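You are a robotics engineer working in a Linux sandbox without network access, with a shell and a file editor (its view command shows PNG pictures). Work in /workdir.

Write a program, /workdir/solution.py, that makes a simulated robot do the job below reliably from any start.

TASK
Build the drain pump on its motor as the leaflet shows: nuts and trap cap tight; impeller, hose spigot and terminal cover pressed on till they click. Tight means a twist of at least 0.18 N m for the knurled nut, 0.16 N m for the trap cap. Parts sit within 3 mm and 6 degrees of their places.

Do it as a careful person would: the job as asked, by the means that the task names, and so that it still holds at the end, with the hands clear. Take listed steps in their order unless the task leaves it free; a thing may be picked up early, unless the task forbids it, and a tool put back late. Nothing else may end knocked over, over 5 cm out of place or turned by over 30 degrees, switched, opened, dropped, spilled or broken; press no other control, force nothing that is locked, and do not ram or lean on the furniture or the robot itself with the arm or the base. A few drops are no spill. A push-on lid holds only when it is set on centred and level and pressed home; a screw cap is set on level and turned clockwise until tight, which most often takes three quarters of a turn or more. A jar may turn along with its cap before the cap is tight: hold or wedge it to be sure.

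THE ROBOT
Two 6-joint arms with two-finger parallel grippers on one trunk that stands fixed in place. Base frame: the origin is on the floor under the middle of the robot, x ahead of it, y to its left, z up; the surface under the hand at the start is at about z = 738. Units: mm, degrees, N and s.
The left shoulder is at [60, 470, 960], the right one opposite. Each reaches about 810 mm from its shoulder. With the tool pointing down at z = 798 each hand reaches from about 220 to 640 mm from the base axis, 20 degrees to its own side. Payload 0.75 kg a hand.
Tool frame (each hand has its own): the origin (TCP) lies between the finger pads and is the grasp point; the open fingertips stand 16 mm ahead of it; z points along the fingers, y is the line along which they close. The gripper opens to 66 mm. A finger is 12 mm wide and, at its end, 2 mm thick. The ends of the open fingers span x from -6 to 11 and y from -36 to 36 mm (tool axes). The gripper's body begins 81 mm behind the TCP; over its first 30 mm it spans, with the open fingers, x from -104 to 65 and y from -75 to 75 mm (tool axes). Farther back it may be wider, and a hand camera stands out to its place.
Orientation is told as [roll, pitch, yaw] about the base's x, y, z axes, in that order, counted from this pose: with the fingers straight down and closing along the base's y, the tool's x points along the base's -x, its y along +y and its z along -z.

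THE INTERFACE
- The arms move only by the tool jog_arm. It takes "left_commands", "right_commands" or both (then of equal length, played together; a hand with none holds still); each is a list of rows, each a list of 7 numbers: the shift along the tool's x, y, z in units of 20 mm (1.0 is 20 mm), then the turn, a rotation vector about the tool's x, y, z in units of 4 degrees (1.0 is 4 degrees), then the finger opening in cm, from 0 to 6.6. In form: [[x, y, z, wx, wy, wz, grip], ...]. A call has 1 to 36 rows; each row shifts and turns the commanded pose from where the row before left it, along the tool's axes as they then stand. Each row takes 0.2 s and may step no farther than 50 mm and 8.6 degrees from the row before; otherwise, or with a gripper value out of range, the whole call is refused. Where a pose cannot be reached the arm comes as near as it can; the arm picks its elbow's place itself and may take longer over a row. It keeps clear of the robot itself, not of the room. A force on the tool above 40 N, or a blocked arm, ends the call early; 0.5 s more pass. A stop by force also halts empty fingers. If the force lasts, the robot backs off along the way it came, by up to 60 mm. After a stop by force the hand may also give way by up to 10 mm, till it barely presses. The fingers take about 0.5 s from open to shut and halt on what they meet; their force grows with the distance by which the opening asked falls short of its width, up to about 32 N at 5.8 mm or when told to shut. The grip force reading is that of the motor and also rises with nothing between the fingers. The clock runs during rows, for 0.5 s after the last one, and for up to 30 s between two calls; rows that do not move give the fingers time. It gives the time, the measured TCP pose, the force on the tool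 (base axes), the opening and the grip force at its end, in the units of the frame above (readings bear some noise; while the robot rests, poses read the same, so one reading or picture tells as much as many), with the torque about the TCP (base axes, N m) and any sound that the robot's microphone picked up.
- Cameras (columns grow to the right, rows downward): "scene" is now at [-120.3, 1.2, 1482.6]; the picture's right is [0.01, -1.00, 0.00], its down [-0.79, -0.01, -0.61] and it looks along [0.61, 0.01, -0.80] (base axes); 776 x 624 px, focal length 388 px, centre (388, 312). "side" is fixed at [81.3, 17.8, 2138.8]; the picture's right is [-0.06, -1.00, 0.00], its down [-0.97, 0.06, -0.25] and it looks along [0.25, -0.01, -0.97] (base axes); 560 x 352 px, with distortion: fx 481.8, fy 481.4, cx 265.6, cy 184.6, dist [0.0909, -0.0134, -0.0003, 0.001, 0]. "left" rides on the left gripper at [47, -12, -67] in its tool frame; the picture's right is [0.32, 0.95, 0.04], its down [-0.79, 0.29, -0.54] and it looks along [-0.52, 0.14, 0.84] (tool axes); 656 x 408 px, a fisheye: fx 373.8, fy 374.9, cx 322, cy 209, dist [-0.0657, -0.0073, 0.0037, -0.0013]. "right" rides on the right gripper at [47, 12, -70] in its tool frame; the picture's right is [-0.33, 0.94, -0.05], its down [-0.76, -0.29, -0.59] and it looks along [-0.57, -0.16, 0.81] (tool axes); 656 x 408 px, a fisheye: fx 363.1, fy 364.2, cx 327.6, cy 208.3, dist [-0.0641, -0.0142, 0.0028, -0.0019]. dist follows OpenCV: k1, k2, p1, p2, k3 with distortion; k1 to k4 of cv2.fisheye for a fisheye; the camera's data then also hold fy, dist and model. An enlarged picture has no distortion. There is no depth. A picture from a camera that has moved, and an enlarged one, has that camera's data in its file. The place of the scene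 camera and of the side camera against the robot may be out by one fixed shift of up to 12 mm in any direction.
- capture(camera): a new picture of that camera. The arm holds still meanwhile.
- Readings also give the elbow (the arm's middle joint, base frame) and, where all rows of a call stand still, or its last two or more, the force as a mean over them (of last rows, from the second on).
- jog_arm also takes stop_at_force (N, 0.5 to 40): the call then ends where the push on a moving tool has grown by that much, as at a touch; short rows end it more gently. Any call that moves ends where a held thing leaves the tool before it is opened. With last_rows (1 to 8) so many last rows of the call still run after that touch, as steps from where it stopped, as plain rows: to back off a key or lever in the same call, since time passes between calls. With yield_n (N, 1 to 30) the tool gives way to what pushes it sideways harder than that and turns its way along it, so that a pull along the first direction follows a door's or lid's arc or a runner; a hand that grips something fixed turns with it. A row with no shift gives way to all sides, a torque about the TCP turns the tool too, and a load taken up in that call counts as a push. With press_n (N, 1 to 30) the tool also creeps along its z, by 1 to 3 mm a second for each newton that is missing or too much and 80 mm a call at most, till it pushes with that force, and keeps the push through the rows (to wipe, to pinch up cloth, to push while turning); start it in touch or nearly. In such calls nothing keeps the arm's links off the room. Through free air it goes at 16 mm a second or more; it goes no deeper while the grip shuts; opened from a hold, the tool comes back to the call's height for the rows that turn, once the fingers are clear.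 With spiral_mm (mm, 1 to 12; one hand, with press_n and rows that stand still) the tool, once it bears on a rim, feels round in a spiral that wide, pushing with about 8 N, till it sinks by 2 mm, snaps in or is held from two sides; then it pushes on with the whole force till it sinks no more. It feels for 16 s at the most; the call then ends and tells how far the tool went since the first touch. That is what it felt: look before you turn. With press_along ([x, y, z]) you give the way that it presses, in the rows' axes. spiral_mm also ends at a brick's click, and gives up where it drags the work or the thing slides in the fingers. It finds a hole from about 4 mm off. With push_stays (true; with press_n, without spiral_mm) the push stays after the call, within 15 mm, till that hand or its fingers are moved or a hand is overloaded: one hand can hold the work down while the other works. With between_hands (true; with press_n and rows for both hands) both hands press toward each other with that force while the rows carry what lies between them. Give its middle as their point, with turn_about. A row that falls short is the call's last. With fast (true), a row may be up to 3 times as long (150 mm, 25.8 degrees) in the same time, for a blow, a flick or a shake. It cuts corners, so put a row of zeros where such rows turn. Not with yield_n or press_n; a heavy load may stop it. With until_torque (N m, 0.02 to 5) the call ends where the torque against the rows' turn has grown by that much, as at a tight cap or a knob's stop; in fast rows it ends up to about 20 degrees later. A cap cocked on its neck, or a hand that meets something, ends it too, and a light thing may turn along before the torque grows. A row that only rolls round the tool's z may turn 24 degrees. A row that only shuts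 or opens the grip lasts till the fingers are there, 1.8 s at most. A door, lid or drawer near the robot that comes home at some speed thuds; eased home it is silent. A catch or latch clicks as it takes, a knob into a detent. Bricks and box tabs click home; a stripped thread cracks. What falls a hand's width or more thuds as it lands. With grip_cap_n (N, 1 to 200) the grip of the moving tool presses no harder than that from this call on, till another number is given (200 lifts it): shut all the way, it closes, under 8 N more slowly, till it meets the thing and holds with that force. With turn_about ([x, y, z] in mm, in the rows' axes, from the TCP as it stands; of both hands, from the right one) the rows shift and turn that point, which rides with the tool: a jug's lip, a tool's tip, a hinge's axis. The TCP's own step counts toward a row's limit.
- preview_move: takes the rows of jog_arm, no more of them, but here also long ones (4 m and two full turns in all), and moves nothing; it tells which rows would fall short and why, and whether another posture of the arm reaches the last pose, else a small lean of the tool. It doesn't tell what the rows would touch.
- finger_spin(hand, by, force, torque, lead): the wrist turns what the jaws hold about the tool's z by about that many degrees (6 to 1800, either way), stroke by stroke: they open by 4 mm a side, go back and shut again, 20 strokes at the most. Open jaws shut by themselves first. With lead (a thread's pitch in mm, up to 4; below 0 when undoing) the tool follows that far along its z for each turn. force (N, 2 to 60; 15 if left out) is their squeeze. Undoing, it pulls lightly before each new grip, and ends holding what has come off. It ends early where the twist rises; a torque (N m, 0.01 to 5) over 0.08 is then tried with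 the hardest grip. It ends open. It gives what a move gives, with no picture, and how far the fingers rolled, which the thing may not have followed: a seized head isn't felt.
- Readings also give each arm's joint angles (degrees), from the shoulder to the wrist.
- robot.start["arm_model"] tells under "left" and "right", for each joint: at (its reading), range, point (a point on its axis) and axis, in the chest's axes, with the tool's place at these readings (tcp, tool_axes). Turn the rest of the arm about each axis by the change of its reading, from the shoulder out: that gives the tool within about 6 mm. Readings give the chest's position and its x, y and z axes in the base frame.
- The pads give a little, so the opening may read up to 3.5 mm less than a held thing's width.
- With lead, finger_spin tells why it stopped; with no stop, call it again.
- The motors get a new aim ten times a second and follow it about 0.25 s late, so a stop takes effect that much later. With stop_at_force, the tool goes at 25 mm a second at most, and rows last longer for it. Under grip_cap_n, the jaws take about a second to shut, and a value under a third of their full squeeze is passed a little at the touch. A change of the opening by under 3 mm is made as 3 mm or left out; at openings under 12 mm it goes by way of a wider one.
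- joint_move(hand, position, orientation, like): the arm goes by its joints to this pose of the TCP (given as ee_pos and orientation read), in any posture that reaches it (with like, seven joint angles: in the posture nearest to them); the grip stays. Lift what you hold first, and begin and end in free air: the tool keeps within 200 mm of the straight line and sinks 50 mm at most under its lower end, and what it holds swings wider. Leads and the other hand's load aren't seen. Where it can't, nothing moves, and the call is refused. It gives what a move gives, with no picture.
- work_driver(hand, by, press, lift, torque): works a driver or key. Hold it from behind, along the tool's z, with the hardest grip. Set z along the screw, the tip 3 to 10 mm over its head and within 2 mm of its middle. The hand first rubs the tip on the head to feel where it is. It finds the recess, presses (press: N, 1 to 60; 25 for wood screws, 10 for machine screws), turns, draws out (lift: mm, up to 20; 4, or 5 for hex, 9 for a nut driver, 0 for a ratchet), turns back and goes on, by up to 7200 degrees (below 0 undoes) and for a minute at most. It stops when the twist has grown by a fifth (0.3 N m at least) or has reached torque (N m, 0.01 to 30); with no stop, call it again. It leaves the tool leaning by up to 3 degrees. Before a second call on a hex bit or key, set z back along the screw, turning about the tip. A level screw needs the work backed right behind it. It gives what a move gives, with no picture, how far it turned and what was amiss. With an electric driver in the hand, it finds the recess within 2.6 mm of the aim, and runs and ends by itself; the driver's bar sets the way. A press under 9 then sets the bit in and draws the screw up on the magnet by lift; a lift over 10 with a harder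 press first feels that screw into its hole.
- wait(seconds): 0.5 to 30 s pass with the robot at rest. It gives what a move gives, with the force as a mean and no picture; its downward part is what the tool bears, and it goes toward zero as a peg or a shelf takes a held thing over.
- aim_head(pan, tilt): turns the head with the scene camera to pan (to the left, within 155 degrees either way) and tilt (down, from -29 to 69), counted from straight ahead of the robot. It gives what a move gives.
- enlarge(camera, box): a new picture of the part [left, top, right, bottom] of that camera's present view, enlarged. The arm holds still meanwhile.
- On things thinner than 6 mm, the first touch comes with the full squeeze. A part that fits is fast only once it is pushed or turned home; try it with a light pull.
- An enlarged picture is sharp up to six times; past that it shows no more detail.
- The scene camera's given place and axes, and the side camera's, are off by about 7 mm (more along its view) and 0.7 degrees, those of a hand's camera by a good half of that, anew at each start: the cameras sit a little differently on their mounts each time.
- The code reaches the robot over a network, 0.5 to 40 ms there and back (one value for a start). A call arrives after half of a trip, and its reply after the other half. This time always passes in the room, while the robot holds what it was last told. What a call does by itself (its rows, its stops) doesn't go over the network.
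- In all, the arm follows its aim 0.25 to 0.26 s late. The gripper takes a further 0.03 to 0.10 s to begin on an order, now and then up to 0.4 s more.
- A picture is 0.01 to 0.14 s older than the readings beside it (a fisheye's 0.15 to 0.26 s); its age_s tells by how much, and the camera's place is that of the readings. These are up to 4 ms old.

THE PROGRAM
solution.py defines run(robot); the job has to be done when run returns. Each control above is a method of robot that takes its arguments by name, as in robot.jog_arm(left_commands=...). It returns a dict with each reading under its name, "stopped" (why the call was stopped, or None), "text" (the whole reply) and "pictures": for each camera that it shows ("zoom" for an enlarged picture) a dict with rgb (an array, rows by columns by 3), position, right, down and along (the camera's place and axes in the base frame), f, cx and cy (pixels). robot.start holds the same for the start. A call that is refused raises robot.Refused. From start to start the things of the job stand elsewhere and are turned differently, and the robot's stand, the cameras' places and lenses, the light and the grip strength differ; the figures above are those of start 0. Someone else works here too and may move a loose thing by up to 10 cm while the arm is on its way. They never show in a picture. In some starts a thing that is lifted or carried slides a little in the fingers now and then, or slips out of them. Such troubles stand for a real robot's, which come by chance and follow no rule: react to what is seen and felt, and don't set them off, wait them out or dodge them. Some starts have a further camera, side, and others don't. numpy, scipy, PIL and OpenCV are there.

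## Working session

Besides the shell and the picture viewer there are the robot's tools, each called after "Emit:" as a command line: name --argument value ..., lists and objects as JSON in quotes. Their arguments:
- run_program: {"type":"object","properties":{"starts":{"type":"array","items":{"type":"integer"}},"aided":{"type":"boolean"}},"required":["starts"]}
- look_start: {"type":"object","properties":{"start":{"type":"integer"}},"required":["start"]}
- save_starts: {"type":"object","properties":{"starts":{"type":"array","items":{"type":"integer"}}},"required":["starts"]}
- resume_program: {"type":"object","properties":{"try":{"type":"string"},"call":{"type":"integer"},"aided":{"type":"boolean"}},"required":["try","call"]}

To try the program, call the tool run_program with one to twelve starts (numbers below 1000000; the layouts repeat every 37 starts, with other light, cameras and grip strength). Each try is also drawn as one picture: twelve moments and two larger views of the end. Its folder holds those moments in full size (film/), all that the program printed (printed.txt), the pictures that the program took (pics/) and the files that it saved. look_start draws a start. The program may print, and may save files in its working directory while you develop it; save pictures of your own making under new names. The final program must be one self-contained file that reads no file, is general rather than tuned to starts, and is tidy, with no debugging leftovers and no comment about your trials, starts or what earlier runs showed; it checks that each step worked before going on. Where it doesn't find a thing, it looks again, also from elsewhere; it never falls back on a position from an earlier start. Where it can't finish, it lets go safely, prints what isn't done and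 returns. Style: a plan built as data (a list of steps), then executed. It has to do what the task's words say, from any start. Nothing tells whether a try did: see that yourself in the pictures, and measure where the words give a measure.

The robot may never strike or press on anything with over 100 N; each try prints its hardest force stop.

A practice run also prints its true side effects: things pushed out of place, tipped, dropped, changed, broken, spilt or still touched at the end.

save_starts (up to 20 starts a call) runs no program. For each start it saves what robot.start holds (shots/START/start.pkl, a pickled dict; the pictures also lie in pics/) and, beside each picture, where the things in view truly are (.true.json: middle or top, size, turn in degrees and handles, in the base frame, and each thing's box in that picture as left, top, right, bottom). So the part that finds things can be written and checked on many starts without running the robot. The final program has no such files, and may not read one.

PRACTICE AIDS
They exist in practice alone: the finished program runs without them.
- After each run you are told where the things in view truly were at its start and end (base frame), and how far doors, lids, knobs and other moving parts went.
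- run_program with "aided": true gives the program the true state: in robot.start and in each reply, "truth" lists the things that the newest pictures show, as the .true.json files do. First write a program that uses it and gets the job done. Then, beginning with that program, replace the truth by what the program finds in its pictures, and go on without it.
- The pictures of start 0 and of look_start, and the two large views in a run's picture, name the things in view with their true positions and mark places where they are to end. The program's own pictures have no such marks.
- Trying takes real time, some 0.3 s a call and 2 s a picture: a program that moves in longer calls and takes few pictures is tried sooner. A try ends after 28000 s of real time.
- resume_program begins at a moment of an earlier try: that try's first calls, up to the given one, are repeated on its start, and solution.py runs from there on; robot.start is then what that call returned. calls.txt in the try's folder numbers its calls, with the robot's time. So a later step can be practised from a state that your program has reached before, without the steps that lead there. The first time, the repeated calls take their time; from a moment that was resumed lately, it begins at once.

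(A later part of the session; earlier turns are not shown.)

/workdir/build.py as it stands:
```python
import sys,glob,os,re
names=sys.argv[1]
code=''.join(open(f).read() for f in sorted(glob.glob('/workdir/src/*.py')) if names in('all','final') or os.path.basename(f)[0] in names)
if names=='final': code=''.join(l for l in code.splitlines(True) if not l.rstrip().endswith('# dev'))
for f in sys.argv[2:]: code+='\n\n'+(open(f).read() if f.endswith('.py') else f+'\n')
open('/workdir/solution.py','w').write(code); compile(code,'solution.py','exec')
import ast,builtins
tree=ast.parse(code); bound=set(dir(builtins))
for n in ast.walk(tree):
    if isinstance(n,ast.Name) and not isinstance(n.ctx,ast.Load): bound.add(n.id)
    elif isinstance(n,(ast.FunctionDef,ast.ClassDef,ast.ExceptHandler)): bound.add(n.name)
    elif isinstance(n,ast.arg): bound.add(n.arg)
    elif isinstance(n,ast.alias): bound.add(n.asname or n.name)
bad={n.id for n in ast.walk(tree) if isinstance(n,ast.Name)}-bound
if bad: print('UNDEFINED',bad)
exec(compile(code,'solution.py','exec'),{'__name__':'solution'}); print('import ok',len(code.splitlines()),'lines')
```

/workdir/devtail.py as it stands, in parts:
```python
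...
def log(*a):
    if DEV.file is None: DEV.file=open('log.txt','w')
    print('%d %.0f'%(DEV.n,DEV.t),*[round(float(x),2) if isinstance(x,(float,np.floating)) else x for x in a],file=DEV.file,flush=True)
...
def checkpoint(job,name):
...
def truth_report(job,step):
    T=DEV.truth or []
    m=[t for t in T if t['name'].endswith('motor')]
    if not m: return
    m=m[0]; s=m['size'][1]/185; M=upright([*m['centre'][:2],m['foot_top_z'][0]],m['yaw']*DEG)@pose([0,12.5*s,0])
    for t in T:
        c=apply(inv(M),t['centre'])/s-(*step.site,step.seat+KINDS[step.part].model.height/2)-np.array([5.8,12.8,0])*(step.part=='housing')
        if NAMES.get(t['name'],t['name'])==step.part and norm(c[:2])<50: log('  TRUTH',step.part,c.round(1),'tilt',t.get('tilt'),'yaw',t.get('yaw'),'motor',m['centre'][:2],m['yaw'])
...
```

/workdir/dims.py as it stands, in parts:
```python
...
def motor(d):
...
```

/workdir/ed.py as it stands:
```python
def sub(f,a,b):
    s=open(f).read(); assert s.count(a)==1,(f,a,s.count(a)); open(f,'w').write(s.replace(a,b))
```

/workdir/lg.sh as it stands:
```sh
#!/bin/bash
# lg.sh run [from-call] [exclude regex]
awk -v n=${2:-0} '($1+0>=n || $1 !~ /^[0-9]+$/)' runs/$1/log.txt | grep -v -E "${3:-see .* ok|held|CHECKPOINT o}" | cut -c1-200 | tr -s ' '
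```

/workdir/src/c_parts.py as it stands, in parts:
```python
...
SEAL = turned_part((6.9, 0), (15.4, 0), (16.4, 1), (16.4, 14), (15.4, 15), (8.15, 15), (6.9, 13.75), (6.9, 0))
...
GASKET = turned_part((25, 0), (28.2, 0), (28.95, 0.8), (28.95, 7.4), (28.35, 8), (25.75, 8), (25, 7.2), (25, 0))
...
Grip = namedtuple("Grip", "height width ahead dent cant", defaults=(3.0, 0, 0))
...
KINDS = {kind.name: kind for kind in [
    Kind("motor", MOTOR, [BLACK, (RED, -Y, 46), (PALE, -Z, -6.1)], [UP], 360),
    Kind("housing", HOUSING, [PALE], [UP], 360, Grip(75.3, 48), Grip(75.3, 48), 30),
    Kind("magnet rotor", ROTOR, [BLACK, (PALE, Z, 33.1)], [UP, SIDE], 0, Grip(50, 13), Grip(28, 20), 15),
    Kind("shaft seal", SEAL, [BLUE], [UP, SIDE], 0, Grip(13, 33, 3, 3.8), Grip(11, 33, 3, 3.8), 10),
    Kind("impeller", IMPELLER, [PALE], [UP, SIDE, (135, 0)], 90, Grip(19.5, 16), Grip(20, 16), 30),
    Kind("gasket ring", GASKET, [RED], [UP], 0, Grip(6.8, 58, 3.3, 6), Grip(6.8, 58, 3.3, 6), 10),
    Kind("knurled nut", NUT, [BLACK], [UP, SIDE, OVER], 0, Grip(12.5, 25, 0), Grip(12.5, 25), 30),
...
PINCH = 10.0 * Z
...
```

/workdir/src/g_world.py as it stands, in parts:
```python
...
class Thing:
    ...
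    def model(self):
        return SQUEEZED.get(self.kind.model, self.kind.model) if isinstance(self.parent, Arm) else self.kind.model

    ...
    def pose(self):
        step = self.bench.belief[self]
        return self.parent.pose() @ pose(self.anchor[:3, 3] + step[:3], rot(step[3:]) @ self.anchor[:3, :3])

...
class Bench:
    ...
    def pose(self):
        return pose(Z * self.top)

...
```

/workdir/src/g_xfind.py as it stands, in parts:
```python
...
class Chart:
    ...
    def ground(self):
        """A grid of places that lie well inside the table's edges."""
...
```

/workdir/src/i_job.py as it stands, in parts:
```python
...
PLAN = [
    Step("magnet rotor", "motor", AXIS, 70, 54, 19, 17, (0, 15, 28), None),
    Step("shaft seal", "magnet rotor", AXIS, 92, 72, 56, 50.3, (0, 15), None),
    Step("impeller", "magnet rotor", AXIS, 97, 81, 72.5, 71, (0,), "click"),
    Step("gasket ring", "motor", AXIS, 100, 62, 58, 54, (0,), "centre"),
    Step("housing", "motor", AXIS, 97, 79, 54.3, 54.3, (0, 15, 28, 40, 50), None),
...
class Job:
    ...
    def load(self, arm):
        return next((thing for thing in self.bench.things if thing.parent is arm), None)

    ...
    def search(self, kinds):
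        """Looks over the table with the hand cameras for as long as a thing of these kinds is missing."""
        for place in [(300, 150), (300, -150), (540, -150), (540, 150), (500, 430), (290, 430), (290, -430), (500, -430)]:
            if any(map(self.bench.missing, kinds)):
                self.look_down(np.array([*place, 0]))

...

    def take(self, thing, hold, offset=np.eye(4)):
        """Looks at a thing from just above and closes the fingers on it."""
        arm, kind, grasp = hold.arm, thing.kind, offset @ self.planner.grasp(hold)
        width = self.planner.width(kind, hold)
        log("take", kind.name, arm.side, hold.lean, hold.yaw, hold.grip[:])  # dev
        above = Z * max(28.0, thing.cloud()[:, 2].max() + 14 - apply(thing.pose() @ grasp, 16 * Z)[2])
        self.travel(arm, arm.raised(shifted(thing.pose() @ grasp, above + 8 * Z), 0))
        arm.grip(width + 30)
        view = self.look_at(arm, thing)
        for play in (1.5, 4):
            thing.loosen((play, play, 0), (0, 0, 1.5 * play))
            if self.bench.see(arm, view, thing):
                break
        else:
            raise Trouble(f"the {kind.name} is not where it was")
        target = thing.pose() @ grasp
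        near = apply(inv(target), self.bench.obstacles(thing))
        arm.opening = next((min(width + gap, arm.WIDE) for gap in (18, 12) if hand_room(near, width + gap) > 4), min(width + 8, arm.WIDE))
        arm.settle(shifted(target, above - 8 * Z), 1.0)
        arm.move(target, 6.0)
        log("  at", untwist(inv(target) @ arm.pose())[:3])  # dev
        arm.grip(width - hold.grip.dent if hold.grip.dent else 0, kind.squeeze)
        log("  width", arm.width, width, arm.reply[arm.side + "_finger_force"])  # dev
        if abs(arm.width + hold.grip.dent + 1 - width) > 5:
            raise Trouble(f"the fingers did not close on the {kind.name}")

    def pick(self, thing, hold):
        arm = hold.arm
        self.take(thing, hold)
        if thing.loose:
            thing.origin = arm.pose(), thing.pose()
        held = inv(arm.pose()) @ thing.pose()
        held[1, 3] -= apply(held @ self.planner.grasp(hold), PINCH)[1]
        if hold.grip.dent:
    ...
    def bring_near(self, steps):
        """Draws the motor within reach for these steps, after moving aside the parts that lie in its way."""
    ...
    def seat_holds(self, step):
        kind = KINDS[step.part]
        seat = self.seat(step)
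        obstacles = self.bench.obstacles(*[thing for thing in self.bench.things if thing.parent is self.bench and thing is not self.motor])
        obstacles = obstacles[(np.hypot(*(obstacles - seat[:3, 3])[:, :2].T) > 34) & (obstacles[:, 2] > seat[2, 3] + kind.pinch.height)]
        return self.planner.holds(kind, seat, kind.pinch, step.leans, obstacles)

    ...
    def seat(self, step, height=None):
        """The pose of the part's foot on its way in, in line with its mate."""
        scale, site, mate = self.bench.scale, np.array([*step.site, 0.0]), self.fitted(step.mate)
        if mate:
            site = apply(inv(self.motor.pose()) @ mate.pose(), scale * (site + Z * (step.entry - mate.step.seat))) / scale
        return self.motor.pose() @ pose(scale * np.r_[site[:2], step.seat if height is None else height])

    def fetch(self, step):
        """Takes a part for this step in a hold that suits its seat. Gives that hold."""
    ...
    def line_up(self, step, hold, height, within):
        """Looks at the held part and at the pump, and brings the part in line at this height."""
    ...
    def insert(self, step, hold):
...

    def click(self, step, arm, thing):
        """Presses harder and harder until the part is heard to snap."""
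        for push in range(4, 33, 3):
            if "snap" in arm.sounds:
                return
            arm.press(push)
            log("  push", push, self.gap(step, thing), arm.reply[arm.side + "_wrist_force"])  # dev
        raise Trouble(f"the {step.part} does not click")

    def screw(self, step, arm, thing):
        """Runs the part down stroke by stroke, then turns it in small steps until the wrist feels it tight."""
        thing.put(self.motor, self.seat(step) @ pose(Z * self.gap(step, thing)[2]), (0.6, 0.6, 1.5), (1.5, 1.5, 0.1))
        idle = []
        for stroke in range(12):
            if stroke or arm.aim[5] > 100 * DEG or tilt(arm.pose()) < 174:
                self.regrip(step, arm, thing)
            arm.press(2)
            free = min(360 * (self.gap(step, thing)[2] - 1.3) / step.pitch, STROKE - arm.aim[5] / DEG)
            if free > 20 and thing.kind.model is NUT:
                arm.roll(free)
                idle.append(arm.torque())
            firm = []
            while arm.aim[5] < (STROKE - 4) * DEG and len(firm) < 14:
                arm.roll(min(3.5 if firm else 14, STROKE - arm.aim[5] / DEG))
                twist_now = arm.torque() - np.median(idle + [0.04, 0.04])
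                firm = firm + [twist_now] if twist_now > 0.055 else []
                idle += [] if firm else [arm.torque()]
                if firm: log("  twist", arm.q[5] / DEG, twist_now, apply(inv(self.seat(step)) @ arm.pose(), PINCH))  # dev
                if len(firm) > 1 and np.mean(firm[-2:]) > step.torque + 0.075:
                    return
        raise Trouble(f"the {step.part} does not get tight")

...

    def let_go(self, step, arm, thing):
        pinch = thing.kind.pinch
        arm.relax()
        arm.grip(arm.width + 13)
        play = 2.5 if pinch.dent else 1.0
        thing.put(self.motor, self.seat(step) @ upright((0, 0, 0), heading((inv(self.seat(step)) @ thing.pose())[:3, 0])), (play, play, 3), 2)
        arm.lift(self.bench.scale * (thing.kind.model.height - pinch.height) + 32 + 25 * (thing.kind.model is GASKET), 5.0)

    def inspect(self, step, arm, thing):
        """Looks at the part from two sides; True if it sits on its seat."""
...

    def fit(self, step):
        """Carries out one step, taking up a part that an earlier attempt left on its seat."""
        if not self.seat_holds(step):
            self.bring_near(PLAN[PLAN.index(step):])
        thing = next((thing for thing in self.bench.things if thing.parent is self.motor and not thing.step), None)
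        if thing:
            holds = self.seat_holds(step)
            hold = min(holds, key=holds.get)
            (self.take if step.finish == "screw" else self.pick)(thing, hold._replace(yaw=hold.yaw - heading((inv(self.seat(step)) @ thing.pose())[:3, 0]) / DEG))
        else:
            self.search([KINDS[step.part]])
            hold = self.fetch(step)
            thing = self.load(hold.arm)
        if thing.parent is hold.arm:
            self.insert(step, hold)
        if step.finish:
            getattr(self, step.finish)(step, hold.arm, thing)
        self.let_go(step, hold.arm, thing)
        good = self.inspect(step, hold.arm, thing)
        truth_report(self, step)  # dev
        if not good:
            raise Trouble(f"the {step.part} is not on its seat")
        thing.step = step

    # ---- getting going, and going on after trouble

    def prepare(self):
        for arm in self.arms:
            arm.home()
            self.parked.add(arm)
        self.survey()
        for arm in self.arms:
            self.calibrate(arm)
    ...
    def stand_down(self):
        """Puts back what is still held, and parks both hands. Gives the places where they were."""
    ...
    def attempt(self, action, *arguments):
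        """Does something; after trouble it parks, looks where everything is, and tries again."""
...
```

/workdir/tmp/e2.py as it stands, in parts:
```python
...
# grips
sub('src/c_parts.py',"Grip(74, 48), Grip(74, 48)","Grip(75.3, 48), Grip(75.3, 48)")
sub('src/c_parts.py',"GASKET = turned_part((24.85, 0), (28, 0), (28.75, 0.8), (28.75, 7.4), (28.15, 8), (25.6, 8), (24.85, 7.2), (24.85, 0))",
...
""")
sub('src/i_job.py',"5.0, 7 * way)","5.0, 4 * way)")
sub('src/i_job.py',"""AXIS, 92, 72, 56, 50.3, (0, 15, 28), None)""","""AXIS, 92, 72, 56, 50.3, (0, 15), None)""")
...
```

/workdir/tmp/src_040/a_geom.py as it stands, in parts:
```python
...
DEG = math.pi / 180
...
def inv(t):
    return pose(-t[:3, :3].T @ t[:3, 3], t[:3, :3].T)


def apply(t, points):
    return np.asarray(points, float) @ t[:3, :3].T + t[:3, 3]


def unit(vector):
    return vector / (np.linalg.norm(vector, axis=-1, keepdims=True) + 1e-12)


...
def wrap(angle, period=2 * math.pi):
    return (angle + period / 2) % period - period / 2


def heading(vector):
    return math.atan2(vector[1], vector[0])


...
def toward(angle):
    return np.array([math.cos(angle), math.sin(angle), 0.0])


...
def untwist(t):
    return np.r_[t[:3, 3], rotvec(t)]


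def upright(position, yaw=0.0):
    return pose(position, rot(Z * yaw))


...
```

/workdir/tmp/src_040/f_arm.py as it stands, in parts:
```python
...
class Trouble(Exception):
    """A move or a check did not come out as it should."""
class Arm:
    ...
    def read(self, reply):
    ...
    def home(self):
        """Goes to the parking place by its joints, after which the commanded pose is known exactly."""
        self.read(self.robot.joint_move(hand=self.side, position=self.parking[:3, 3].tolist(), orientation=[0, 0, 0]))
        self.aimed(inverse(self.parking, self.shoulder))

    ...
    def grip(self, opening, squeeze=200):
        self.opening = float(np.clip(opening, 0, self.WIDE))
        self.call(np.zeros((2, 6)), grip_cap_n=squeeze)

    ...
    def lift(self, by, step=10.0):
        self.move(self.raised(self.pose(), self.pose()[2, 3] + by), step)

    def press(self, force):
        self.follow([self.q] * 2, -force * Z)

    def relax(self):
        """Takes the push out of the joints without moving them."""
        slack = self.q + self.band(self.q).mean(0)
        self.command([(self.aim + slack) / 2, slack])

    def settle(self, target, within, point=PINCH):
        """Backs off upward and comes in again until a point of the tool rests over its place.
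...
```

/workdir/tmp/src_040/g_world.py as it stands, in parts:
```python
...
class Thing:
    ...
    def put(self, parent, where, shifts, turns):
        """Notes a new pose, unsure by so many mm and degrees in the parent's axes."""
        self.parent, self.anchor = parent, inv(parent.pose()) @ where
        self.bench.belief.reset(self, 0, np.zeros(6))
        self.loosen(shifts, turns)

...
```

View /workdir/tmp/g.png

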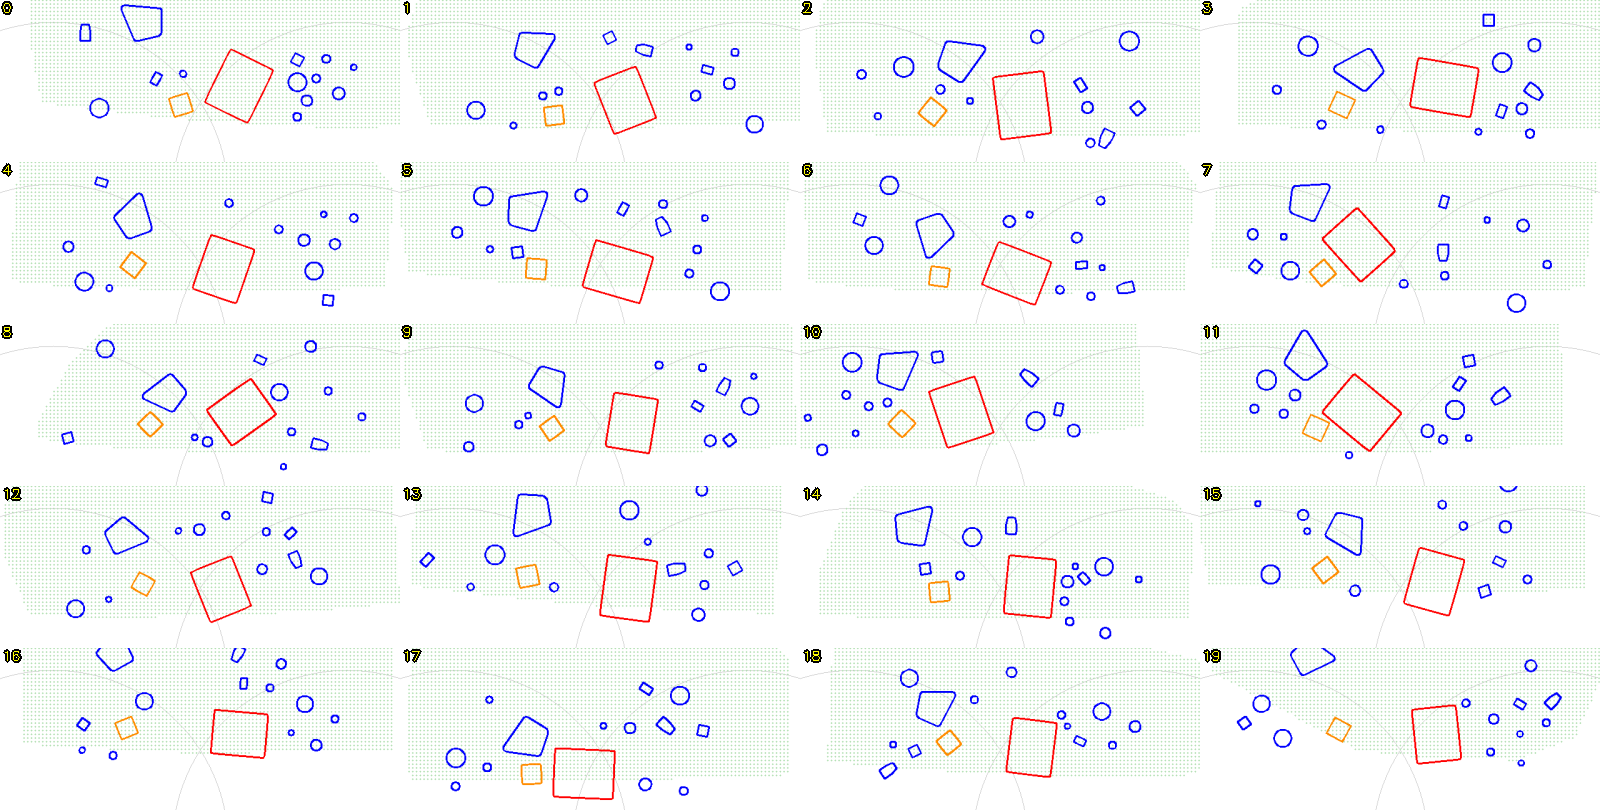

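```bash
cd /workdir && cat > tmp/e3.py <<'E'
import sys; sys.path.insert(0,'/workdir')
from ed import sub
f='src/i_job.py'
sub(f,'''    def take(self, thing, hold, offset=np.eye(4)):
        """Looks at a thing from just above and closes the fingers on it."""
''','''    def straddle(self, thing, hold, offset=np.eye(4), where=None):
        """Looks at a thing from just above and lowers the open fingers round it, or round `where()`."""
''')
sub(f,'''        target = thing.pose() @ grasp
        near =''','''        target = (where or thing.pose)() @ grasp
        near =''')
sub(f,'''        log("  at", untwist(inv(target) @ arm.pose())[:3])  # dev
        arm.grip(width - hold.grip.dent if hold.grip.dent else 0, kind.squeeze)
''','''        log("  at", untwist(inv(target) @ arm.pose())[:3])  # dev
        arm.settle(target, 0.9 if kind.model is GASKET else 2.0)
        if kind.model is GASKET:
            # The ring's wall rolls away under fingertips that are not right down on the ground.
            arm.press(3)
            arm.relax()
            log("  down", untwist(inv(target) @ arm.pose()) / np.repeat([1, DEG], 3))  # dev

    def take(self, thing, hold, offset=np.eye(4)):
        arm, kind, width = hold.arm, thing.kind, self.planner.width(thing.kind, hold)
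        self.straddle(thing, hold, offset)
        arm.grip(width - hold.grip.dent if hold.grip.dent else 0, kind.squeeze)
''')
sub(f,'''    def click(self, step, arm, thing):
        """Presses harder and harder until the part is heard to snap."""
        for push in range(4, 33, 3):
            if "snap" in arm.sounds:
                return
            arm.press(push)
            log("  push", push, self.gap(step, thing), arm.reply[arm.side + "_wrist_force"])  # dev
        raise Trouble(f"the {step.part} does not click")
''','''    def centre(self, step, hold, thing):
        """Holds the squeezed ring just over its collar, so that it springs round and drops on."""
        self.line_up(step, hold, step.lowered, 0.45)

    def click(self, step, hold, thing):
        """Presses harder and harder until the part is heard to snap."""
        arm = hold.arm
        self.leave(step, thing)
        for push in range(4, 31, 2):
            if "snap" in arm.sounds:
                break
            try:
                arm.press(push)
            except Trouble:
                break
            log("  push", push, apply(inv(self.seat(step)) @ arm.pose(), PINCH), arm.reply[arm.side + "_wrist_force"])  # dev
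        if "snap" not in arm.sounds:
            raise Trouble(f"the {step.part} does not click")
''')
sub(f,'''    def screw(self, step, arm, thing):
        """Runs the part down stroke by stroke, then turns it in small steps until the wrist feels it tight."""
        thing.put(self.motor, self.seat(step) @ pose(Z * self.gap(step, thing)[2]), (0.6, 0.6, 1.5), (1.5, 1.5, 0.1))
        idle = []
''','''    def screw(self, step, hold, thing):
        """Runs the part down stroke by stroke, then turns it in small steps until the wrist feels it tight."""
        thing.put(self.motor, self.seat(step) @ pose(Z * self.gap(step, thing)[2]), (0.6, 0.6, 1.5), (1.5, 1.5, 0.1))
        arm, idle = hold.arm, []
''')
sub(f,'''    def let_go(self, step, arm, thing):
        pinch = thing.kind.pinch
        arm.relax()
        arm.grip(arm.width + 13)
        play = 2.5 if pinch.dent else 1.0
        thing.put(self.motor, self.seat(step) @ upright((0, 0, 0), heading((inv(self.seat(step)) @ thing.pose())[:3, 0])), (play, play, 3), 2)
        arm.lift(self.bench.scale * (thing.kind.model.height - pinch.height) + 32''','''    def leave(self, step, thing):
        """Notes that the part now rides on the motor, about on its seat."""
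        play = 2.5 if thing.kind.pinch.dent else 1.0
        thing.put(self.motor, self.seat(step) @ upright((0, 0, 0), self.spin(thing)), (play, play, 3), 2)

    def spin(self, thing):
        return heading((inv(self.motor.pose()) @ thing.pose())[:3, 0])

    def let_go(self, step, arm, thing):
        arm.relax()
        arm.grip(arm.width + 13)
        self.leave(step, thing)
        arm.lift(self.bench.scale * (thing.kind.model.height - thing.kind.pinch.height) + 32''')
a=open(f).read(); i=a.index("    def fit(self, step):"); j=a.index("    # ---- getting going")
a=a[:i]+'''    def mend(self, step, thing):
        """Has another go at a part that is on its mate but not home. Gives the hold."""
        holds, gap, kind = self.seat_holds(step), self.gap(step, thing), thing.kind
        hold = min(holds, key=lambda hold: holds[hold] - 9 * bool(kind.pinch.dent) * abs(unit(gap * (1, 1, 0)) @ toward((hold.yaw + 90) * DEG)))
        arm, own = hold.arm, hold._replace(yaw=hold.yaw - (self.spin(thing) - wrap(self.spin(thing), (kind.period or 1) * DEG)) / DEG)
        log("mend", step.part, gap, hold.yaw)  # dev
        arm.sounds = ""
        if kind.model is GASKET:
            self.straddle(thing, own, where=lambda: self.seat(step) @ upright((0, 0, 0), self.spin(thing)))
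            arm.grip(self.planner.width(kind, hold) - 3, kind.squeeze)
        elif kind.model is SEAL:
            self.straddle(thing, own._replace(grip=Grip(kind.model.height + 9, 2)))
            arm.press(3)
            arm.press(6)
        elif step.finish:
            self.take(thing, own)
            getattr(self, step.finish)(step, hold, thing)
        else:
            self.pick(thing, own)
            self.insert(step, hold)
        return hold

    def fit(self, step):
        """Carries out one step, going on with a part that an earlier attempt left on its mate."""
        if not self.seat_holds(step):
            self.bring_near(PLAN[PLAN.index(step):])
        thing = next((thing for thing in self.bench.things if thing.parent is self.motor and not thing.step), None)
        for _ in range(3):
            if thing:
                hold = self.mend(step, thing)
            else:
                self.search([KINDS[step.part]])
                hold = self.fetch(step)
                thing = self.load(hold.arm)
                self.insert(step, hold)
                if step.finish:
                    getattr(self, step.finish)(step, hold, thing)
            self.let_go(step, hold.arm, thing)
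            good = self.inspect(step, hold.arm, thing)
            truth_report(self, step)  # dev
            if good:
                thing.step = step
                return
        raise Trouble(f"the {step.part} is not on its seat")

'''+a[j:]
open(f,'w').write(a)
sub('src/c_parts.py',"Grip(6.8, 58, 3.3, 6), Grip(6.8, 58, 3.3, 6), 10)","Grip(7.3, 58, 3.3, 6), Grip(7.3, 58, 3.3, 6), 10)")
E
python tmp/e3.py; cat > exp9.py <<'E'
def experiment(robot):
    job=Job(robot); job.attempt(job.prepare); step=PLAN[3]
    job.attempt(job.bring_near,[step._replace(site=(0,0.01))])
    checkpoint(job,'g')
    def ring(): return next(t for t in job.bench.things if t.kind.model is GASKET)
    def hop():
        job.search([KINDS['gasket ring']]); job.hop(ring(),lambda where: 0); log('EXP hop ok')
    for i in range(3): job.attempt(hop)
    job.attempt(job.fit,step)
    job.stand_down()
E
python build.py all devtail.py exp9.py "run=guarded(spied(experiment))"
```

```text
import ok 1898 lines
```

Emit:
run_program --starts '[0,2,3,4,17,12]' --aided true

```text
start 0: the program ran to its end; ended at 321 s after 217 calls; force stops 0; side effects: none; picture: runs/048_start0/film.png
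truly, at the start (base frame, mm): pump motor middle [507.0, -54.0, 796.0], turned 87.0 degrees; magnet rotor middle [453.0, 54.0, 770.0], turned 55.0 degrees; shaft seal middle [367.0, -342.0, 746.0]; gasket ring middle [343.0, 322.0, 742.0]; pump housing middle [629.0, 175.0, 776.0], turned -157.0 degrees; check valve middle [437.0, -190.0, 751.0], turned 127.0 degrees; coin strainer middle [389.0, -230.0, 758.0], turned 20.0 degrees; impeller middle [314.0, -90.0, 749.0], turned 75.0 degrees; knurled nut middle [501.0, -404.0, 746.0], turned -140.0 degrees; knurled nut middle [351.0, -13.0, 746.0], turned 32.0 degrees; knurled nut middle [315.0, -311.0, 746.0], turned -152.0 degrees; hose spigot middle [585.0, 367.0, 755.0], turned -65.0 degrees; trap cap middle [565.0, -214.0, 753.0], turned -40.0 degrees; terminal cover middle [437.0, 140.0, 748.0], turned -31.0 degrees; rotor block middle [353.0, 61.0, 748.0], turned -73.0 degrees
truly, at the end (base frame, mm): pump motor middle [461.0, -90.0, 796.0], turned 101.0 degrees; magnet rotor middle [453.0, 54.0, 770.0], turned 55.0 degrees; shaft seal middle [367.0, -342.0, 746.0]; gasket ring middle [449.0, -91.0, 797.0]; pump housing middle [629.0, 175.0, 776.0], turned -157.0 degrees; check valve middle [462.0, -312.0, 751.0], turned 157.0 degrees; coin strainer middle [389.0, -230.0, 758.0], turned 20.0 degrees; impeller middle [314.0, -90.0, 749.0], turned 75.0 degrees; knurled nut middle [501.0, -404.0, 746.0], turned -140.0 degrees; knurled nut middle [388.0, -444.0, 746.0], turned -58.0 degrees; knurled nut middle [315.0, -311.0, 746.0], turned -152.0 degrees; hose spigot middle [585.0, 367.0, 755.0], turned -65.0 degrees; trap cap middle [565.0, -214.0, 753.0], turned -40.0 degrees; terminal cover middle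 [437.0, 140.0, 748.0], turned -31.0 degrees

start 2: the program ran to its end; ended at 363 s after 237 calls; force stops 0; side effects: dp gasket is still touched; picture: runs/048_start2/film.png
truly, at the start (base frame, mm): pump motor middle [366.0, -43.0, 806.0], turned 87.0 degrees; magnet rotor middle [317.0, 391.0, 778.0], turned 15.0 degrees; shaft seal middle [345.0, -280.0, 752.0]; gasket ring middle [475.0, 308.0, 747.0]; pump housing middle [489.0, 125.0, 785.0], turned 82.0 degrees; check valve middle [366.0, 96.0, 758.0], turned -90.0 degrees; coin strainer middle [572.0, -119.0, 765.0], turned -45.0 degrees; impeller middle [342.0, -441.0, 755.0], turned 41.0 degrees; knurled nut middle [451.0, 443.0, 752.0], turned 34.0 degrees; knurled nut middle [403.0, 191.0, 752.0], turned 102.0 degrees; knurled nut middle [231.0, -289.0, 752.0], turned -34.0 degrees; hose spigot middle [244.0, -339.0, 761.0], turned -176.0 degrees; trap cap middle [558.0, -414.0, 759.0], turned 13.0 degrees; terminal cover middle [417.0, -258.0, 754.0], turned 31.0 degrees; rotor block middle [331.0, 216.0, 754.0], turned -129.0 degrees
truly, at the end (base frame, mm): pump motor middle [366.0, -43.0, 806.0], turned 87.0 degrees; magnet rotor middle [317.0, 391.0, 778.0], turned 15.0 degrees; shaft seal middle [345.0, -280.0, 752.0]; gasket ring middle [353.0, -44.0, 852.0]; pump housing middle [489.0, 125.0, 785.0], turned 82.0 degrees; check valve middle [366.0, 96.0, 758.0], turned -90.0 degrees; coin strainer middle [572.0, -119.0, 765.0], turned -45.0 degrees; impeller middle [342.0, -441.0, 755.0], turned 41.0 degrees; knurled nut middle [451.0, 443.0, 752.0], turned 34.0 degrees; knurled nut middle [403.0, 191.0, 752.0], turned 102.0 degrees; knurled nut middle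 [231.0, -289.0, 752.0], turned -34.0 degrees; hose spigot middle [244.0, -339.0, 761.0], turned -176.0 degrees; trap cap middle [558.0, -414.0, 759.0], turned 13.0 degrees; terminal cover middle [417.0, -258.0, 754.0], turned 31.0 degrees; rotor block middle [331.0, 216.0, 754.0], turned -129.0 degrees; leaflet middle [739.0, -133.0, 867.0], turned -95.0 degrees
Trouble: the way is out of reach.
Trouble: the way is out of reach.
Trouble: the way is out of reach.
Trouble: the way is out of reach.
EXC Trouble('too many attempts have failed')

start 3: the program ran to its end; ended at 282 s after 205 calls; force stops 0; side effects: dp gasket is still touched; picture: runs/048_start3/film.png
truly, at the start (base frame, mm): pump motor middle [430.0, -120.0, 794.0], turned -15.0 degrees; magnet rotor middle [274.0, 63.0, 767.0], turned -72.0 degrees; shaft seal middle [341.0, -390.0, 741.0]; gasket ring middle [542.0, 294.0, 737.0]; pump housing middle [477.0, 124.0, 774.0], turned -124.0 degrees; check valve middle [267.0, -251.0, 747.0], turned 22.0 degrees; coin strainer middle [545.0, -430.0, 755.0], turned 48.0 degrees; impeller middle [625.0, -284.0, 745.0], turned 90.0 degrees; knurled nut middle [290.0, 251.0, 742.0], turned -4.0 degrees; knurled nut middle [402.0, 394.0, 742.0], turned 14.0 degrees; knurled nut middle [261.0, -416.0, 742.0], turned -173.0 degrees; hose spigot middle [395.0, -429.0, 751.0], turned 76.0 degrees; trap cap middle [489.0, -327.0, 749.0], turned -98.0 degrees; terminal cover middle [333.0, -325.0, 744.0], turned -19.0 degrees; rotor block middle [353.0, 186.0, 744.0], turned -115.0 degrees; leaflet middle [728.0, 9.0, 874.0], turned -95.0 degrees
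truly, at the end (base frame, mm): pump motor middle [430.0, -120.0, 794.0], turned -15.0 degrees; magnet rotor middle [274.0, 63.0, 767.0], turned -72.0 degrees; shaft seal middle [341.0, -390.0, 741.0]; gasket ring middle [279.0, 497.0, 1051.0]; pump housing middle [477.0, 124.0, 774.0], turned -124.0 degrees; check valve middle [267.0, -251.0, 747.0], turned 22.0 degrees; coin strainer middle [545.0, -430.0, 755.0], turned 48.0 degrees; impeller middle [625.0, -284.0, 745.0], turned 90.0 degrees; knurled nut middle [290.0, 251.0, 742.0], turned -4.0 degrees; knurled nut middle [402.0, 394.0, 742.0], turned 14.0 degrees; knurled nut middle [261.0, -416.0, 742.0], turned -173.0 degrees; hose spigot middle [395.0, -429.0, 751.0], turned 76.0 degrees; trap cap middle [489.0, -327.0, 749.0], turned -98.0 degrees; terminal cover middle [333.0, -325.0, 744.0], turned -19.0 degrees; rubber mount middle [724.0, -573.0, 747.0], turned -57.0 degrees; mount bin middle [742.0, -582.0, 756.0], turned -117.0 degrees
Trouble: the gasket ring is not in the hand as it was.
Trouble: the gasket ring is not in the hand as it was.
EXC StopIteration()

start 4: the program ran to its end; ended at 263 s after 178 calls; force stops 0; side effects: none; picture: runs/048_start4/film.png
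truly, at the start (base frame, mm): pump motor middle [415.0, 23.0, 790.0], turned -109.0 degrees; magnet rotor middle [285.0, 290.0, 765.0], turned 141.0 degrees; shaft seal middle [418.0, 421.0, 740.0]; gasket ring middle [306.0, 370.0, 737.0]; pump housing middle [507.0, 201.0, 770.0], turned 134.0 degrees; check valve middle [403.0, -171.0, 746.0], turned 7.0 degrees; coin strainer middle [439.0, -333.0, 753.0], turned 174.0 degrees; impeller middle [246.0, -410.0, 744.0], turned 88.0 degrees; knurled nut middle [558.0, -93.0, 741.0], turned 8.0 degrees; knurled nut middle [403.0, -130.0, 741.0], turned -134.0 degrees; knurled nut middle [261.0, -64.0, 741.0], turned 26.0 degrees; hose spigot middle [312.0, -171.0, 749.0], turned 126.0 degrees; trap cap middle [340.0, -365.0, 747.0], turned -89.0 degrees; terminal cover middle [625.0, 315.0, 743.0], turned 73.0 degrees; rotor block middle [359.0, 214.0, 743.0], turned -128.0 degrees; rubber mount middle [674.0, -539.0, 746.0], turned -47.0 degrees
truly, at the end (base frame, mm): pump motor middle [396.0, 52.0, 790.0], turned -102.0 degrees; magnet rotor middle [285.0, 290.0, 765.0], turned 141.0 degrees; shaft seal middle [418.0, 421.0, 740.0]; gasket ring middle [407.0, 49.0, 790.0]; pump housing middle [507.0, 201.0, 770.0], turned 134.0 degrees; check valve middle [403.0, -171.0, 746.0], turned 7.0 degrees; coin strainer middle [439.0, -333.0, 753.0], turned 174.0 degrees; impeller middle [246.0, -410.0, 744.0], turned 88.0 degrees; knurled nut middle [558.0, -93.0, 741.0], turned 8.0 degrees; knurled nut middle [403.0, -130.0, 741.0], turned -134.0 degrees; knurled nut middle [261.0, -64.0, 741.0], turned 26.0 degrees; hose spigot middle [312.0, -171.0, 749.0], turned 126.0 degrees; trap cap middle [340.0,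 -365.0, 747.0], turned -89.0 degrees; terminal cover middle [625.0, 315.0, 743.0], turned 73.0 degrees; rotor block middle [359.0, 214.0, 743.0], turned -128.0 degrees

start 17: the program ran to its end; ended at 182 s after 125 calls; force stops 0; side effects: dp gasket is still touched; picture: runs/048_start17/film.png
truly, at the start (base frame, mm): pump motor middle [297.0, 35.0, 808.0], turned 173.0 degrees; magnet rotor middle [524.0, 354.0, 782.0], turned 84.0 degrees; shaft seal middle [433.0, -96.0, 757.0]; gasket ring middle [337.0, 461.0, 753.0]; pump housing middle [409.0, 236.0, 788.0], turned -98.0 degrees; check valve middle [440.0, -11.0, 763.0], turned -73.0 degrees; coin strainer middle [252.0, -145.0, 770.0], turned 173.0 degrees; impeller middle [424.0, -330.0, 761.0], turned -103.0 degrees; knurled nut middle [307.0, 361.0, 758.0], turned -4.0 degrees; knurled nut middle [246.0, 462.0, 758.0], turned 44.0 degrees; knurled nut middle [231.0, -268.0, 758.0], turned 77.0 degrees; hose spigot middle [439.0, -212.0, 766.0], turned -125.0 degrees; trap cap middle [537.0, -256.0, 764.0], turned 62.0 degrees; terminal cover middle [559.0, -148.0, 760.0], turned -122.0 degrees; rotor block middle [285.0, 219.0, 780.0], turned 94.0 degrees
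truly, at the end (base frame, mm): pump motor middle [297.0, 35.0, 808.0], turned 173.0 degrees; magnet rotor middle [524.0, 354.0, 782.0], turned 84.0 degrees; shaft seal middle [433.0, -96.0, 757.0]; gasket ring middle [280.0, 497.0, 1047.0]; pump housing middle [409.0, 236.0, 788.0], turned -98.0 degrees; check valve middle [440.0, -11.0, 763.0], turned -73.0 degrees; coin strainer middle [252.0, -145.0, 770.0], turned 173.0 degrees; impeller middle [424.0, -330.0, 761.0], turned -103.0 degrees; knurled nut middle [307.0, 361.0, 758.0], turned -4.0 degrees; knurled nut middle [246.0, 462.0, 758.0], turned 44.0 degrees; knurled nut middle [231.0, -268.0, 758.0], turned 77.0 degrees; hose spigot middle [439.0, -212.0, 766.0], turned -125.0 degrees; trap cap middle [537.0, -256.0, 764.0], turned 62.0 degrees; terminal cover middle [559.0, -148.0, 760.0], turned -122.0 degrees; rubber mount middle [693.0, -501.0, 764.0], turned -28.0 degrees; mount bin middle [713.0, -500.0, 772.0], turned -88.0 degrees
Trouble: the gasket ring is not in the hand as it was.
EXC StopIteration()

start 12: the program ran to its end; ended at 273 s after 179 calls; force stops 0; side effects: none; picture: runs/048_start12/film.png
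truly, at the start (base frame, mm): pump motor middle [407.0, -17.0, 795.0], turned 127.0 degrees; magnet rotor middle [546.0, 69.0, 772.0], turned 76.0 degrees; shaft seal middle [423.0, -199.0, 749.0]; gasket ring middle [296.0, 398.0, 746.0]; pump housing middle [520.0, 243.0, 777.0], turned 50.0 degrees; check valve middle [326.0, 292.0, 754.0], turned -4.0 degrees; coin strainer middle [550.0, 2.0, 761.0], turned -90.0 degrees; impeller middle [653.0, -216.0, 752.0], turned -101.0 degrees; knurled nut middle [543.0, -212.0, 749.0], turned 8.0 degrees; knurled nut middle [595.0, -83.0, 749.0], turned -80.0 degrees; knurled nut middle [485.0, 364.0, 749.0], turned -160.0 degrees; hose spigot middle [453.0, -306.0, 757.0], turned -78.0 degrees; trap cap middle [400.0, -381.0, 755.0], turned 140.0 degrees; terminal cover middle [538.0, -290.0, 751.0], turned 134.0 degrees; rotor block middle [375.0, 182.0, 751.0], turned -29.0 degrees; leaflet middle [756.0, 58.0, 873.0], turned -84.0 degrees
truly, at the end (base frame, mm): pump motor middle [407.0, -17.0, 795.0], turned 127.0 degrees; magnet rotor middle [546.0, 69.0, 772.0], turned 76.0 degrees; shaft seal middle [423.0, -199.0, 749.0]; gasket ring middle [399.0, -23.0, 796.0]; pump housing middle [520.0, 243.0, 777.0], turned 50.0 degrees; check valve middle [326.0, 292.0, 754.0], turned -4.0 degrees; coin strainer middle [550.0, 2.0, 761.0], turned -90.0 degrees; impeller middle [653.0, -216.0, 752.0], turned -101.0 degrees; knurled nut middle [543.0, -212.0, 749.0], turned 8.0 degrees; knurled nut middle [595.0, -83.0, 749.0], turned -80.0 degrees; knurled nut middle [485.0, 364.0, 749.0], turned -160.0 degrees; hose spigot middle [453.0, -306.0, 757.0], turned -78.0 degrees; trap cap middle [400.0, -381.0, 755.0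], turned 140.0 degrees; terminal cover middle [538.0, -290.0, 751.0], turned 134.0 degrees
```

```bash
cd /workdir && for s in 0 2 3 4 17 12; do echo "== $s"; n=$(grep "CHECKPOINT g" runs/048_start$s/log.txt | cut -d' ' -f1); ./lg.sh 048_start$s $n "see .* (motor|magnet|shaft|housing|knurled|check|coin|trap|hose|terminal|rotor|impeller).* ok|CHECKPOINT|settle|hop |  at |Arm [0-9]|Bench [2-9]..|Thing" | cut -d' ' -f3- | sed -e 's/gasket ring//; s/(7.3.*//; s/\] range.*//; s/ok \([0-9.]*\) .*/\1/'| cut -c1-100 | tr '\n' ';' | sed 's/;take/\ntake/g' | head -12; echo; done
```

```text
== 0
motor [449.49 -91.67 738.33] 100.87
take  left 0 330 ;see 20  0.66;down [ 0.67 -0.15 1.07 0.1 -0.1 0.36];width 52.5 58.82 0.4;held [ 2.7 -0.1 16.47] [ -0.71 -1.4 -57.27]
take  left 0 0 ;see 22  0.61;down [ 0.27 0.32 0.67 0.08 -0.01 0.37];width 51.5 58.76 0.6;held [ 3.04 -0.07 17.33] [ 1.19 -1.86 -57.25]
take  left 0 0 ;see 24  0.64;down [ 0.36 0.01 1.23 0.12 0.08 -0.1 ];width 51.2 58.78 0.0;held [ 3.17 -0.06 17.09] [ 3.02 -1.7 -57.19]
take  left 0 0 ;see 26  0.64;down [ 0.07 0. 0.83 -0.04 -0.04 -0. ];width 51.5 58.79 0.0;held [ 3.62 -0.08 17.11] [ 1.06 -1.69 -57.26]
take  right 0 180 ;see 28  0.45;down [-0.02 -0.26 1.18 0.16 0.21 -0.23];width 53.1 58.8 0.5;held [ 1.35 0.1 15.75] [ -1.9 0.22 -57.26];held [ 1.19 0.1 15.73] [ -1.96 0.46 -57.26];lowered [0.3 0.36 3.38] -0.67;held [ 1.25 -0.01 15.12] [ -4.9 0.66 -57.08];seated True [ 0.46 0.06 -0.04] 2.85;seated True [ 0.34 -0.18 0.51] 1.84;TRUTH  [ 1.3 -0.7 0.1] tilt None yaw None motor [461.0, -90.0] 101.0;
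== 2
take  left 0 315 ;see 14  0.69;down [ 1.19 0.3 1.08 0.01 0.13 -0.01];width 57.6 62.65 0.0;held [ 3.89 -1.65 26.85] [-14.12 -3.22 -55.44]
take  left 0 0 ;see 16  0.65;down [ 0.31 -0.08 1.18 -0.01 -0.09 0.16];width 55.1 62.62 0.6;held [ 4.9 -0.55 18.77] [ -5.8 -2.7 -56.94]
take  left 0 0 ;see 18  0.68;down [ 1.43 -0.52 1.21 0.11 0.28 0.52];width 54.2 62.62 0.0;held [ 2.61 -0.7 18.64] [ -7.32 -1.85 -56.8 ]
take  left 0 0 ;see 20  0.57;down [ 0.55 -0.71 1.06 -0.13 0.19 0.22];width 54.9 62.61 0.2;held [ 4.4 -0.42 18.69] [ -5.34 -0.65 -57.04];TROUBLE the way is out of reach
take  left 0 0 ;see 24  0.64;down [ 0.51 0.5 1.11 -0.14 -0.17 0.21];width 57.0 62.65 0.4;held [ 4.13 -0.62 17.81] [ -7.62 -1.59 -56.76];TROUBLE the way is out of reach
take  left 0 0 ;see 28  0.6;down [ 0.56 0.12 0.98 -0.11 0.18 0.25];width 56.3 62.64 0.0;held [ 3.77 -0.5 17.99] [ -8.2 0.39 -56.7 ];TROUBLE the way is out of reach
take  left 0 0 ;see 32  0.67;down [ 0.05 -0.07 0.78 0.3 0.07 -0.23];width 57.1 62.63 0.1;held [ 4.55 -0.49 18.18] [ -8.41 -1.8 -56.65];TROUBLE the way is out of reach;Traceback (most recent call last):;"solution.py", line 1881, in g;f(robot);;"solution.py", line 1870, in <lambda>;lambda robot: f(Spy(robot));;"solution.py", line 1894, in experiment;;;"solution.py", line 1789, in attempt;Trouble("too many attempts have failed");many attempts have failed;;
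== 3
take  left 0 15 ;see 14  0.67;down [-0.49 0.06 0.92 -0.01 0.18 -0.07];width 55.0 61.58 1.0;held [ 5.51 -0.49 18.48] [ -5.38 -1.89 -57.01]
take  left 0 0 ;see 16  0.49;down [-0.13 0.94 0.27 0.04 0.03 0.11];width 54.2 61.55 1.0;held [ 3.56 -0.29 17.68] [ -2.14 -0.96 -57.25]
take  left 0 0 ;see 18  0.41;down [ 0.21 -0.09 0.68 -0.07 0.19 -0.12];width 54.0 61.56 0.3;TROUBLE the  is not in the hand as it was;MOVED  [516.0, 334.0, 737.0] tilt None by 37.61;found  1.73 [515.27 339.19 739.29] 0.0
take  left 0 15 ;see 22  0.49;down [ 0.85 0.24 1.63 -0.09 0.11 -0.11];width 54.2 61.55 0.1;TROUBLE the  is not in the hand as it was;MOVED  [514.0, 335.0, 737.0] tilt None by 26.66;Traceback (most recent call last):;"solution.py", line 1893, in experiment;i in range(3): job.attempt(hop);;"solution.py", line 1785, in attempt;action(*arguments);"solution.py", line 1892, in hop;;"solution.py", line 1890, in ring;ring(): return next(t for t in job.bench.things if t.kind.model is GASKET);;StopIteration;;
== 4
motor [407.09 53.48 732.25] -101.6
take  left 0 285 ;see 16  0.77;down [ 0.35 -0.22 0.84 0.25 -0.05 0.13];width 49.0 57.2 0.1;held [ 2.95 -0.05 16.58] [ -1.42 -1.87 -57.25]
take  left 0 0 ;see 18  0.63;down [ 0.56 -1.07 0.5 0.09 -0.02 0.24];width 51.2 57.17 0.2;held [ 3.2 -0.04 16.86] [ -1.43 -1.62 -57.26]
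take  left 0 0 ;see 20  0.61;down [ 0.66 -0.5 0.24 0.06 -0.01 -0.03];width 50.7 57.2 0.6;held [ 3.26 0.05 17.25] [ -0.33 -1.09 -57.28]
take  left 0 0 ;see 22  0.62;down [-0.06 0.28 0.01 0.03 -0.13 0.09];width 51.5 57.22 0.3;held [ 3.47 0.01 17.04] [ -3.09 -1.48 -57.19];held [ 3.66 -0.02 16.81] [ -3.06 -2.1 -57.18];lowered [-0.32 0.9 3.68] -0.27;held [ 3.86 -0.06 16.52] [ -4.27 -2.68 -57.07];seated True [ 0.46 -0.23 -0.09] 2.06;seated True [ 0.44 -0.26 -0.02] 1.8;TRUTH  [ 0.7 -0.9 -0.1] tilt None yaw None motor [396.0, 52.0] -102.0;
== 17
take  left 0 30 ;see 14  0.7;down [-0.53 0.51 0.41 -0. -0.08 -0.23];width 52.4 59.61 0.0;TROUBLE the  is not in the hand as it was;MOVED  [337.0, 461.0, 753.0] tilt None by 55.51;Traceback (most recent call last):;"solution.py", line 1893, in experiment;i in range(3): job.attempt(hop);;"solution.py", line 1785, in attempt;action(*arguments);"solution.py", line 1892, in hop;;"solution.py", line 1890, in ring;ring(): return next(t for t in job.bench.things if t.kind.model is GASKET);;StopIteration;;
== 12
take  left 0 0 ;see 14  0.7;down [-0.2 -0.36 0.24 0.12 0.07 0.12];width 46.8 53.85 0.3;held [ 3.77 0.11 17.19] [ 1.22 0.13 -57.28]
take  left 0 15 ;see 16  0.63;down [ 0.54 -0.2 0.68 0.16 0.26 0.21];width 45.4 53.82 0.1;held [ 3.2 0.07 16.89] [ 0.29 -0.5 -57.29]
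take  left 0 0 ;see 18  0.55;down [1.58 0.68 1.46 0.17 0.26 0.01];width 45.6 53.84 0.2;held [ 3.06 0.2 17.17] [ 5.23 1.91 -57.02]
take  left 0 0 ;see 20  0.65;down [ 1.02 -0.08 1.52 0.16 0.35 0.25];width 46.6 53.85 0.2;held [ 2.75 0.11 16.7 ] [ 3.07 0.7 -57.21]
take  right 0 60 ;see 22  0.41;down [ 0.51 0.37 -1.55 -0.05 -0.29 -0.03];width 48.3 53.86 0.0;held [ 2.74 -0.25 18.37] [ -1.14 -0.24 -57.28];held [ 2.73 -0.28 17.91] [ -1.06 -0.66 -57.28];lowered [ 0.06 -0.63 4.64] 1.0;held [ 2.87 -0.29 17.54] [ -1.38 -1.11 -57.27];seated True [ 0.33 -1.27 0.64] 2.69;seated True [ 0.36 -1.26 0.62] 2.52;TRUTH  [ 0. -1.7 0.1] tilt None yaw None motor [407.0, -17.0] 127.0;
```

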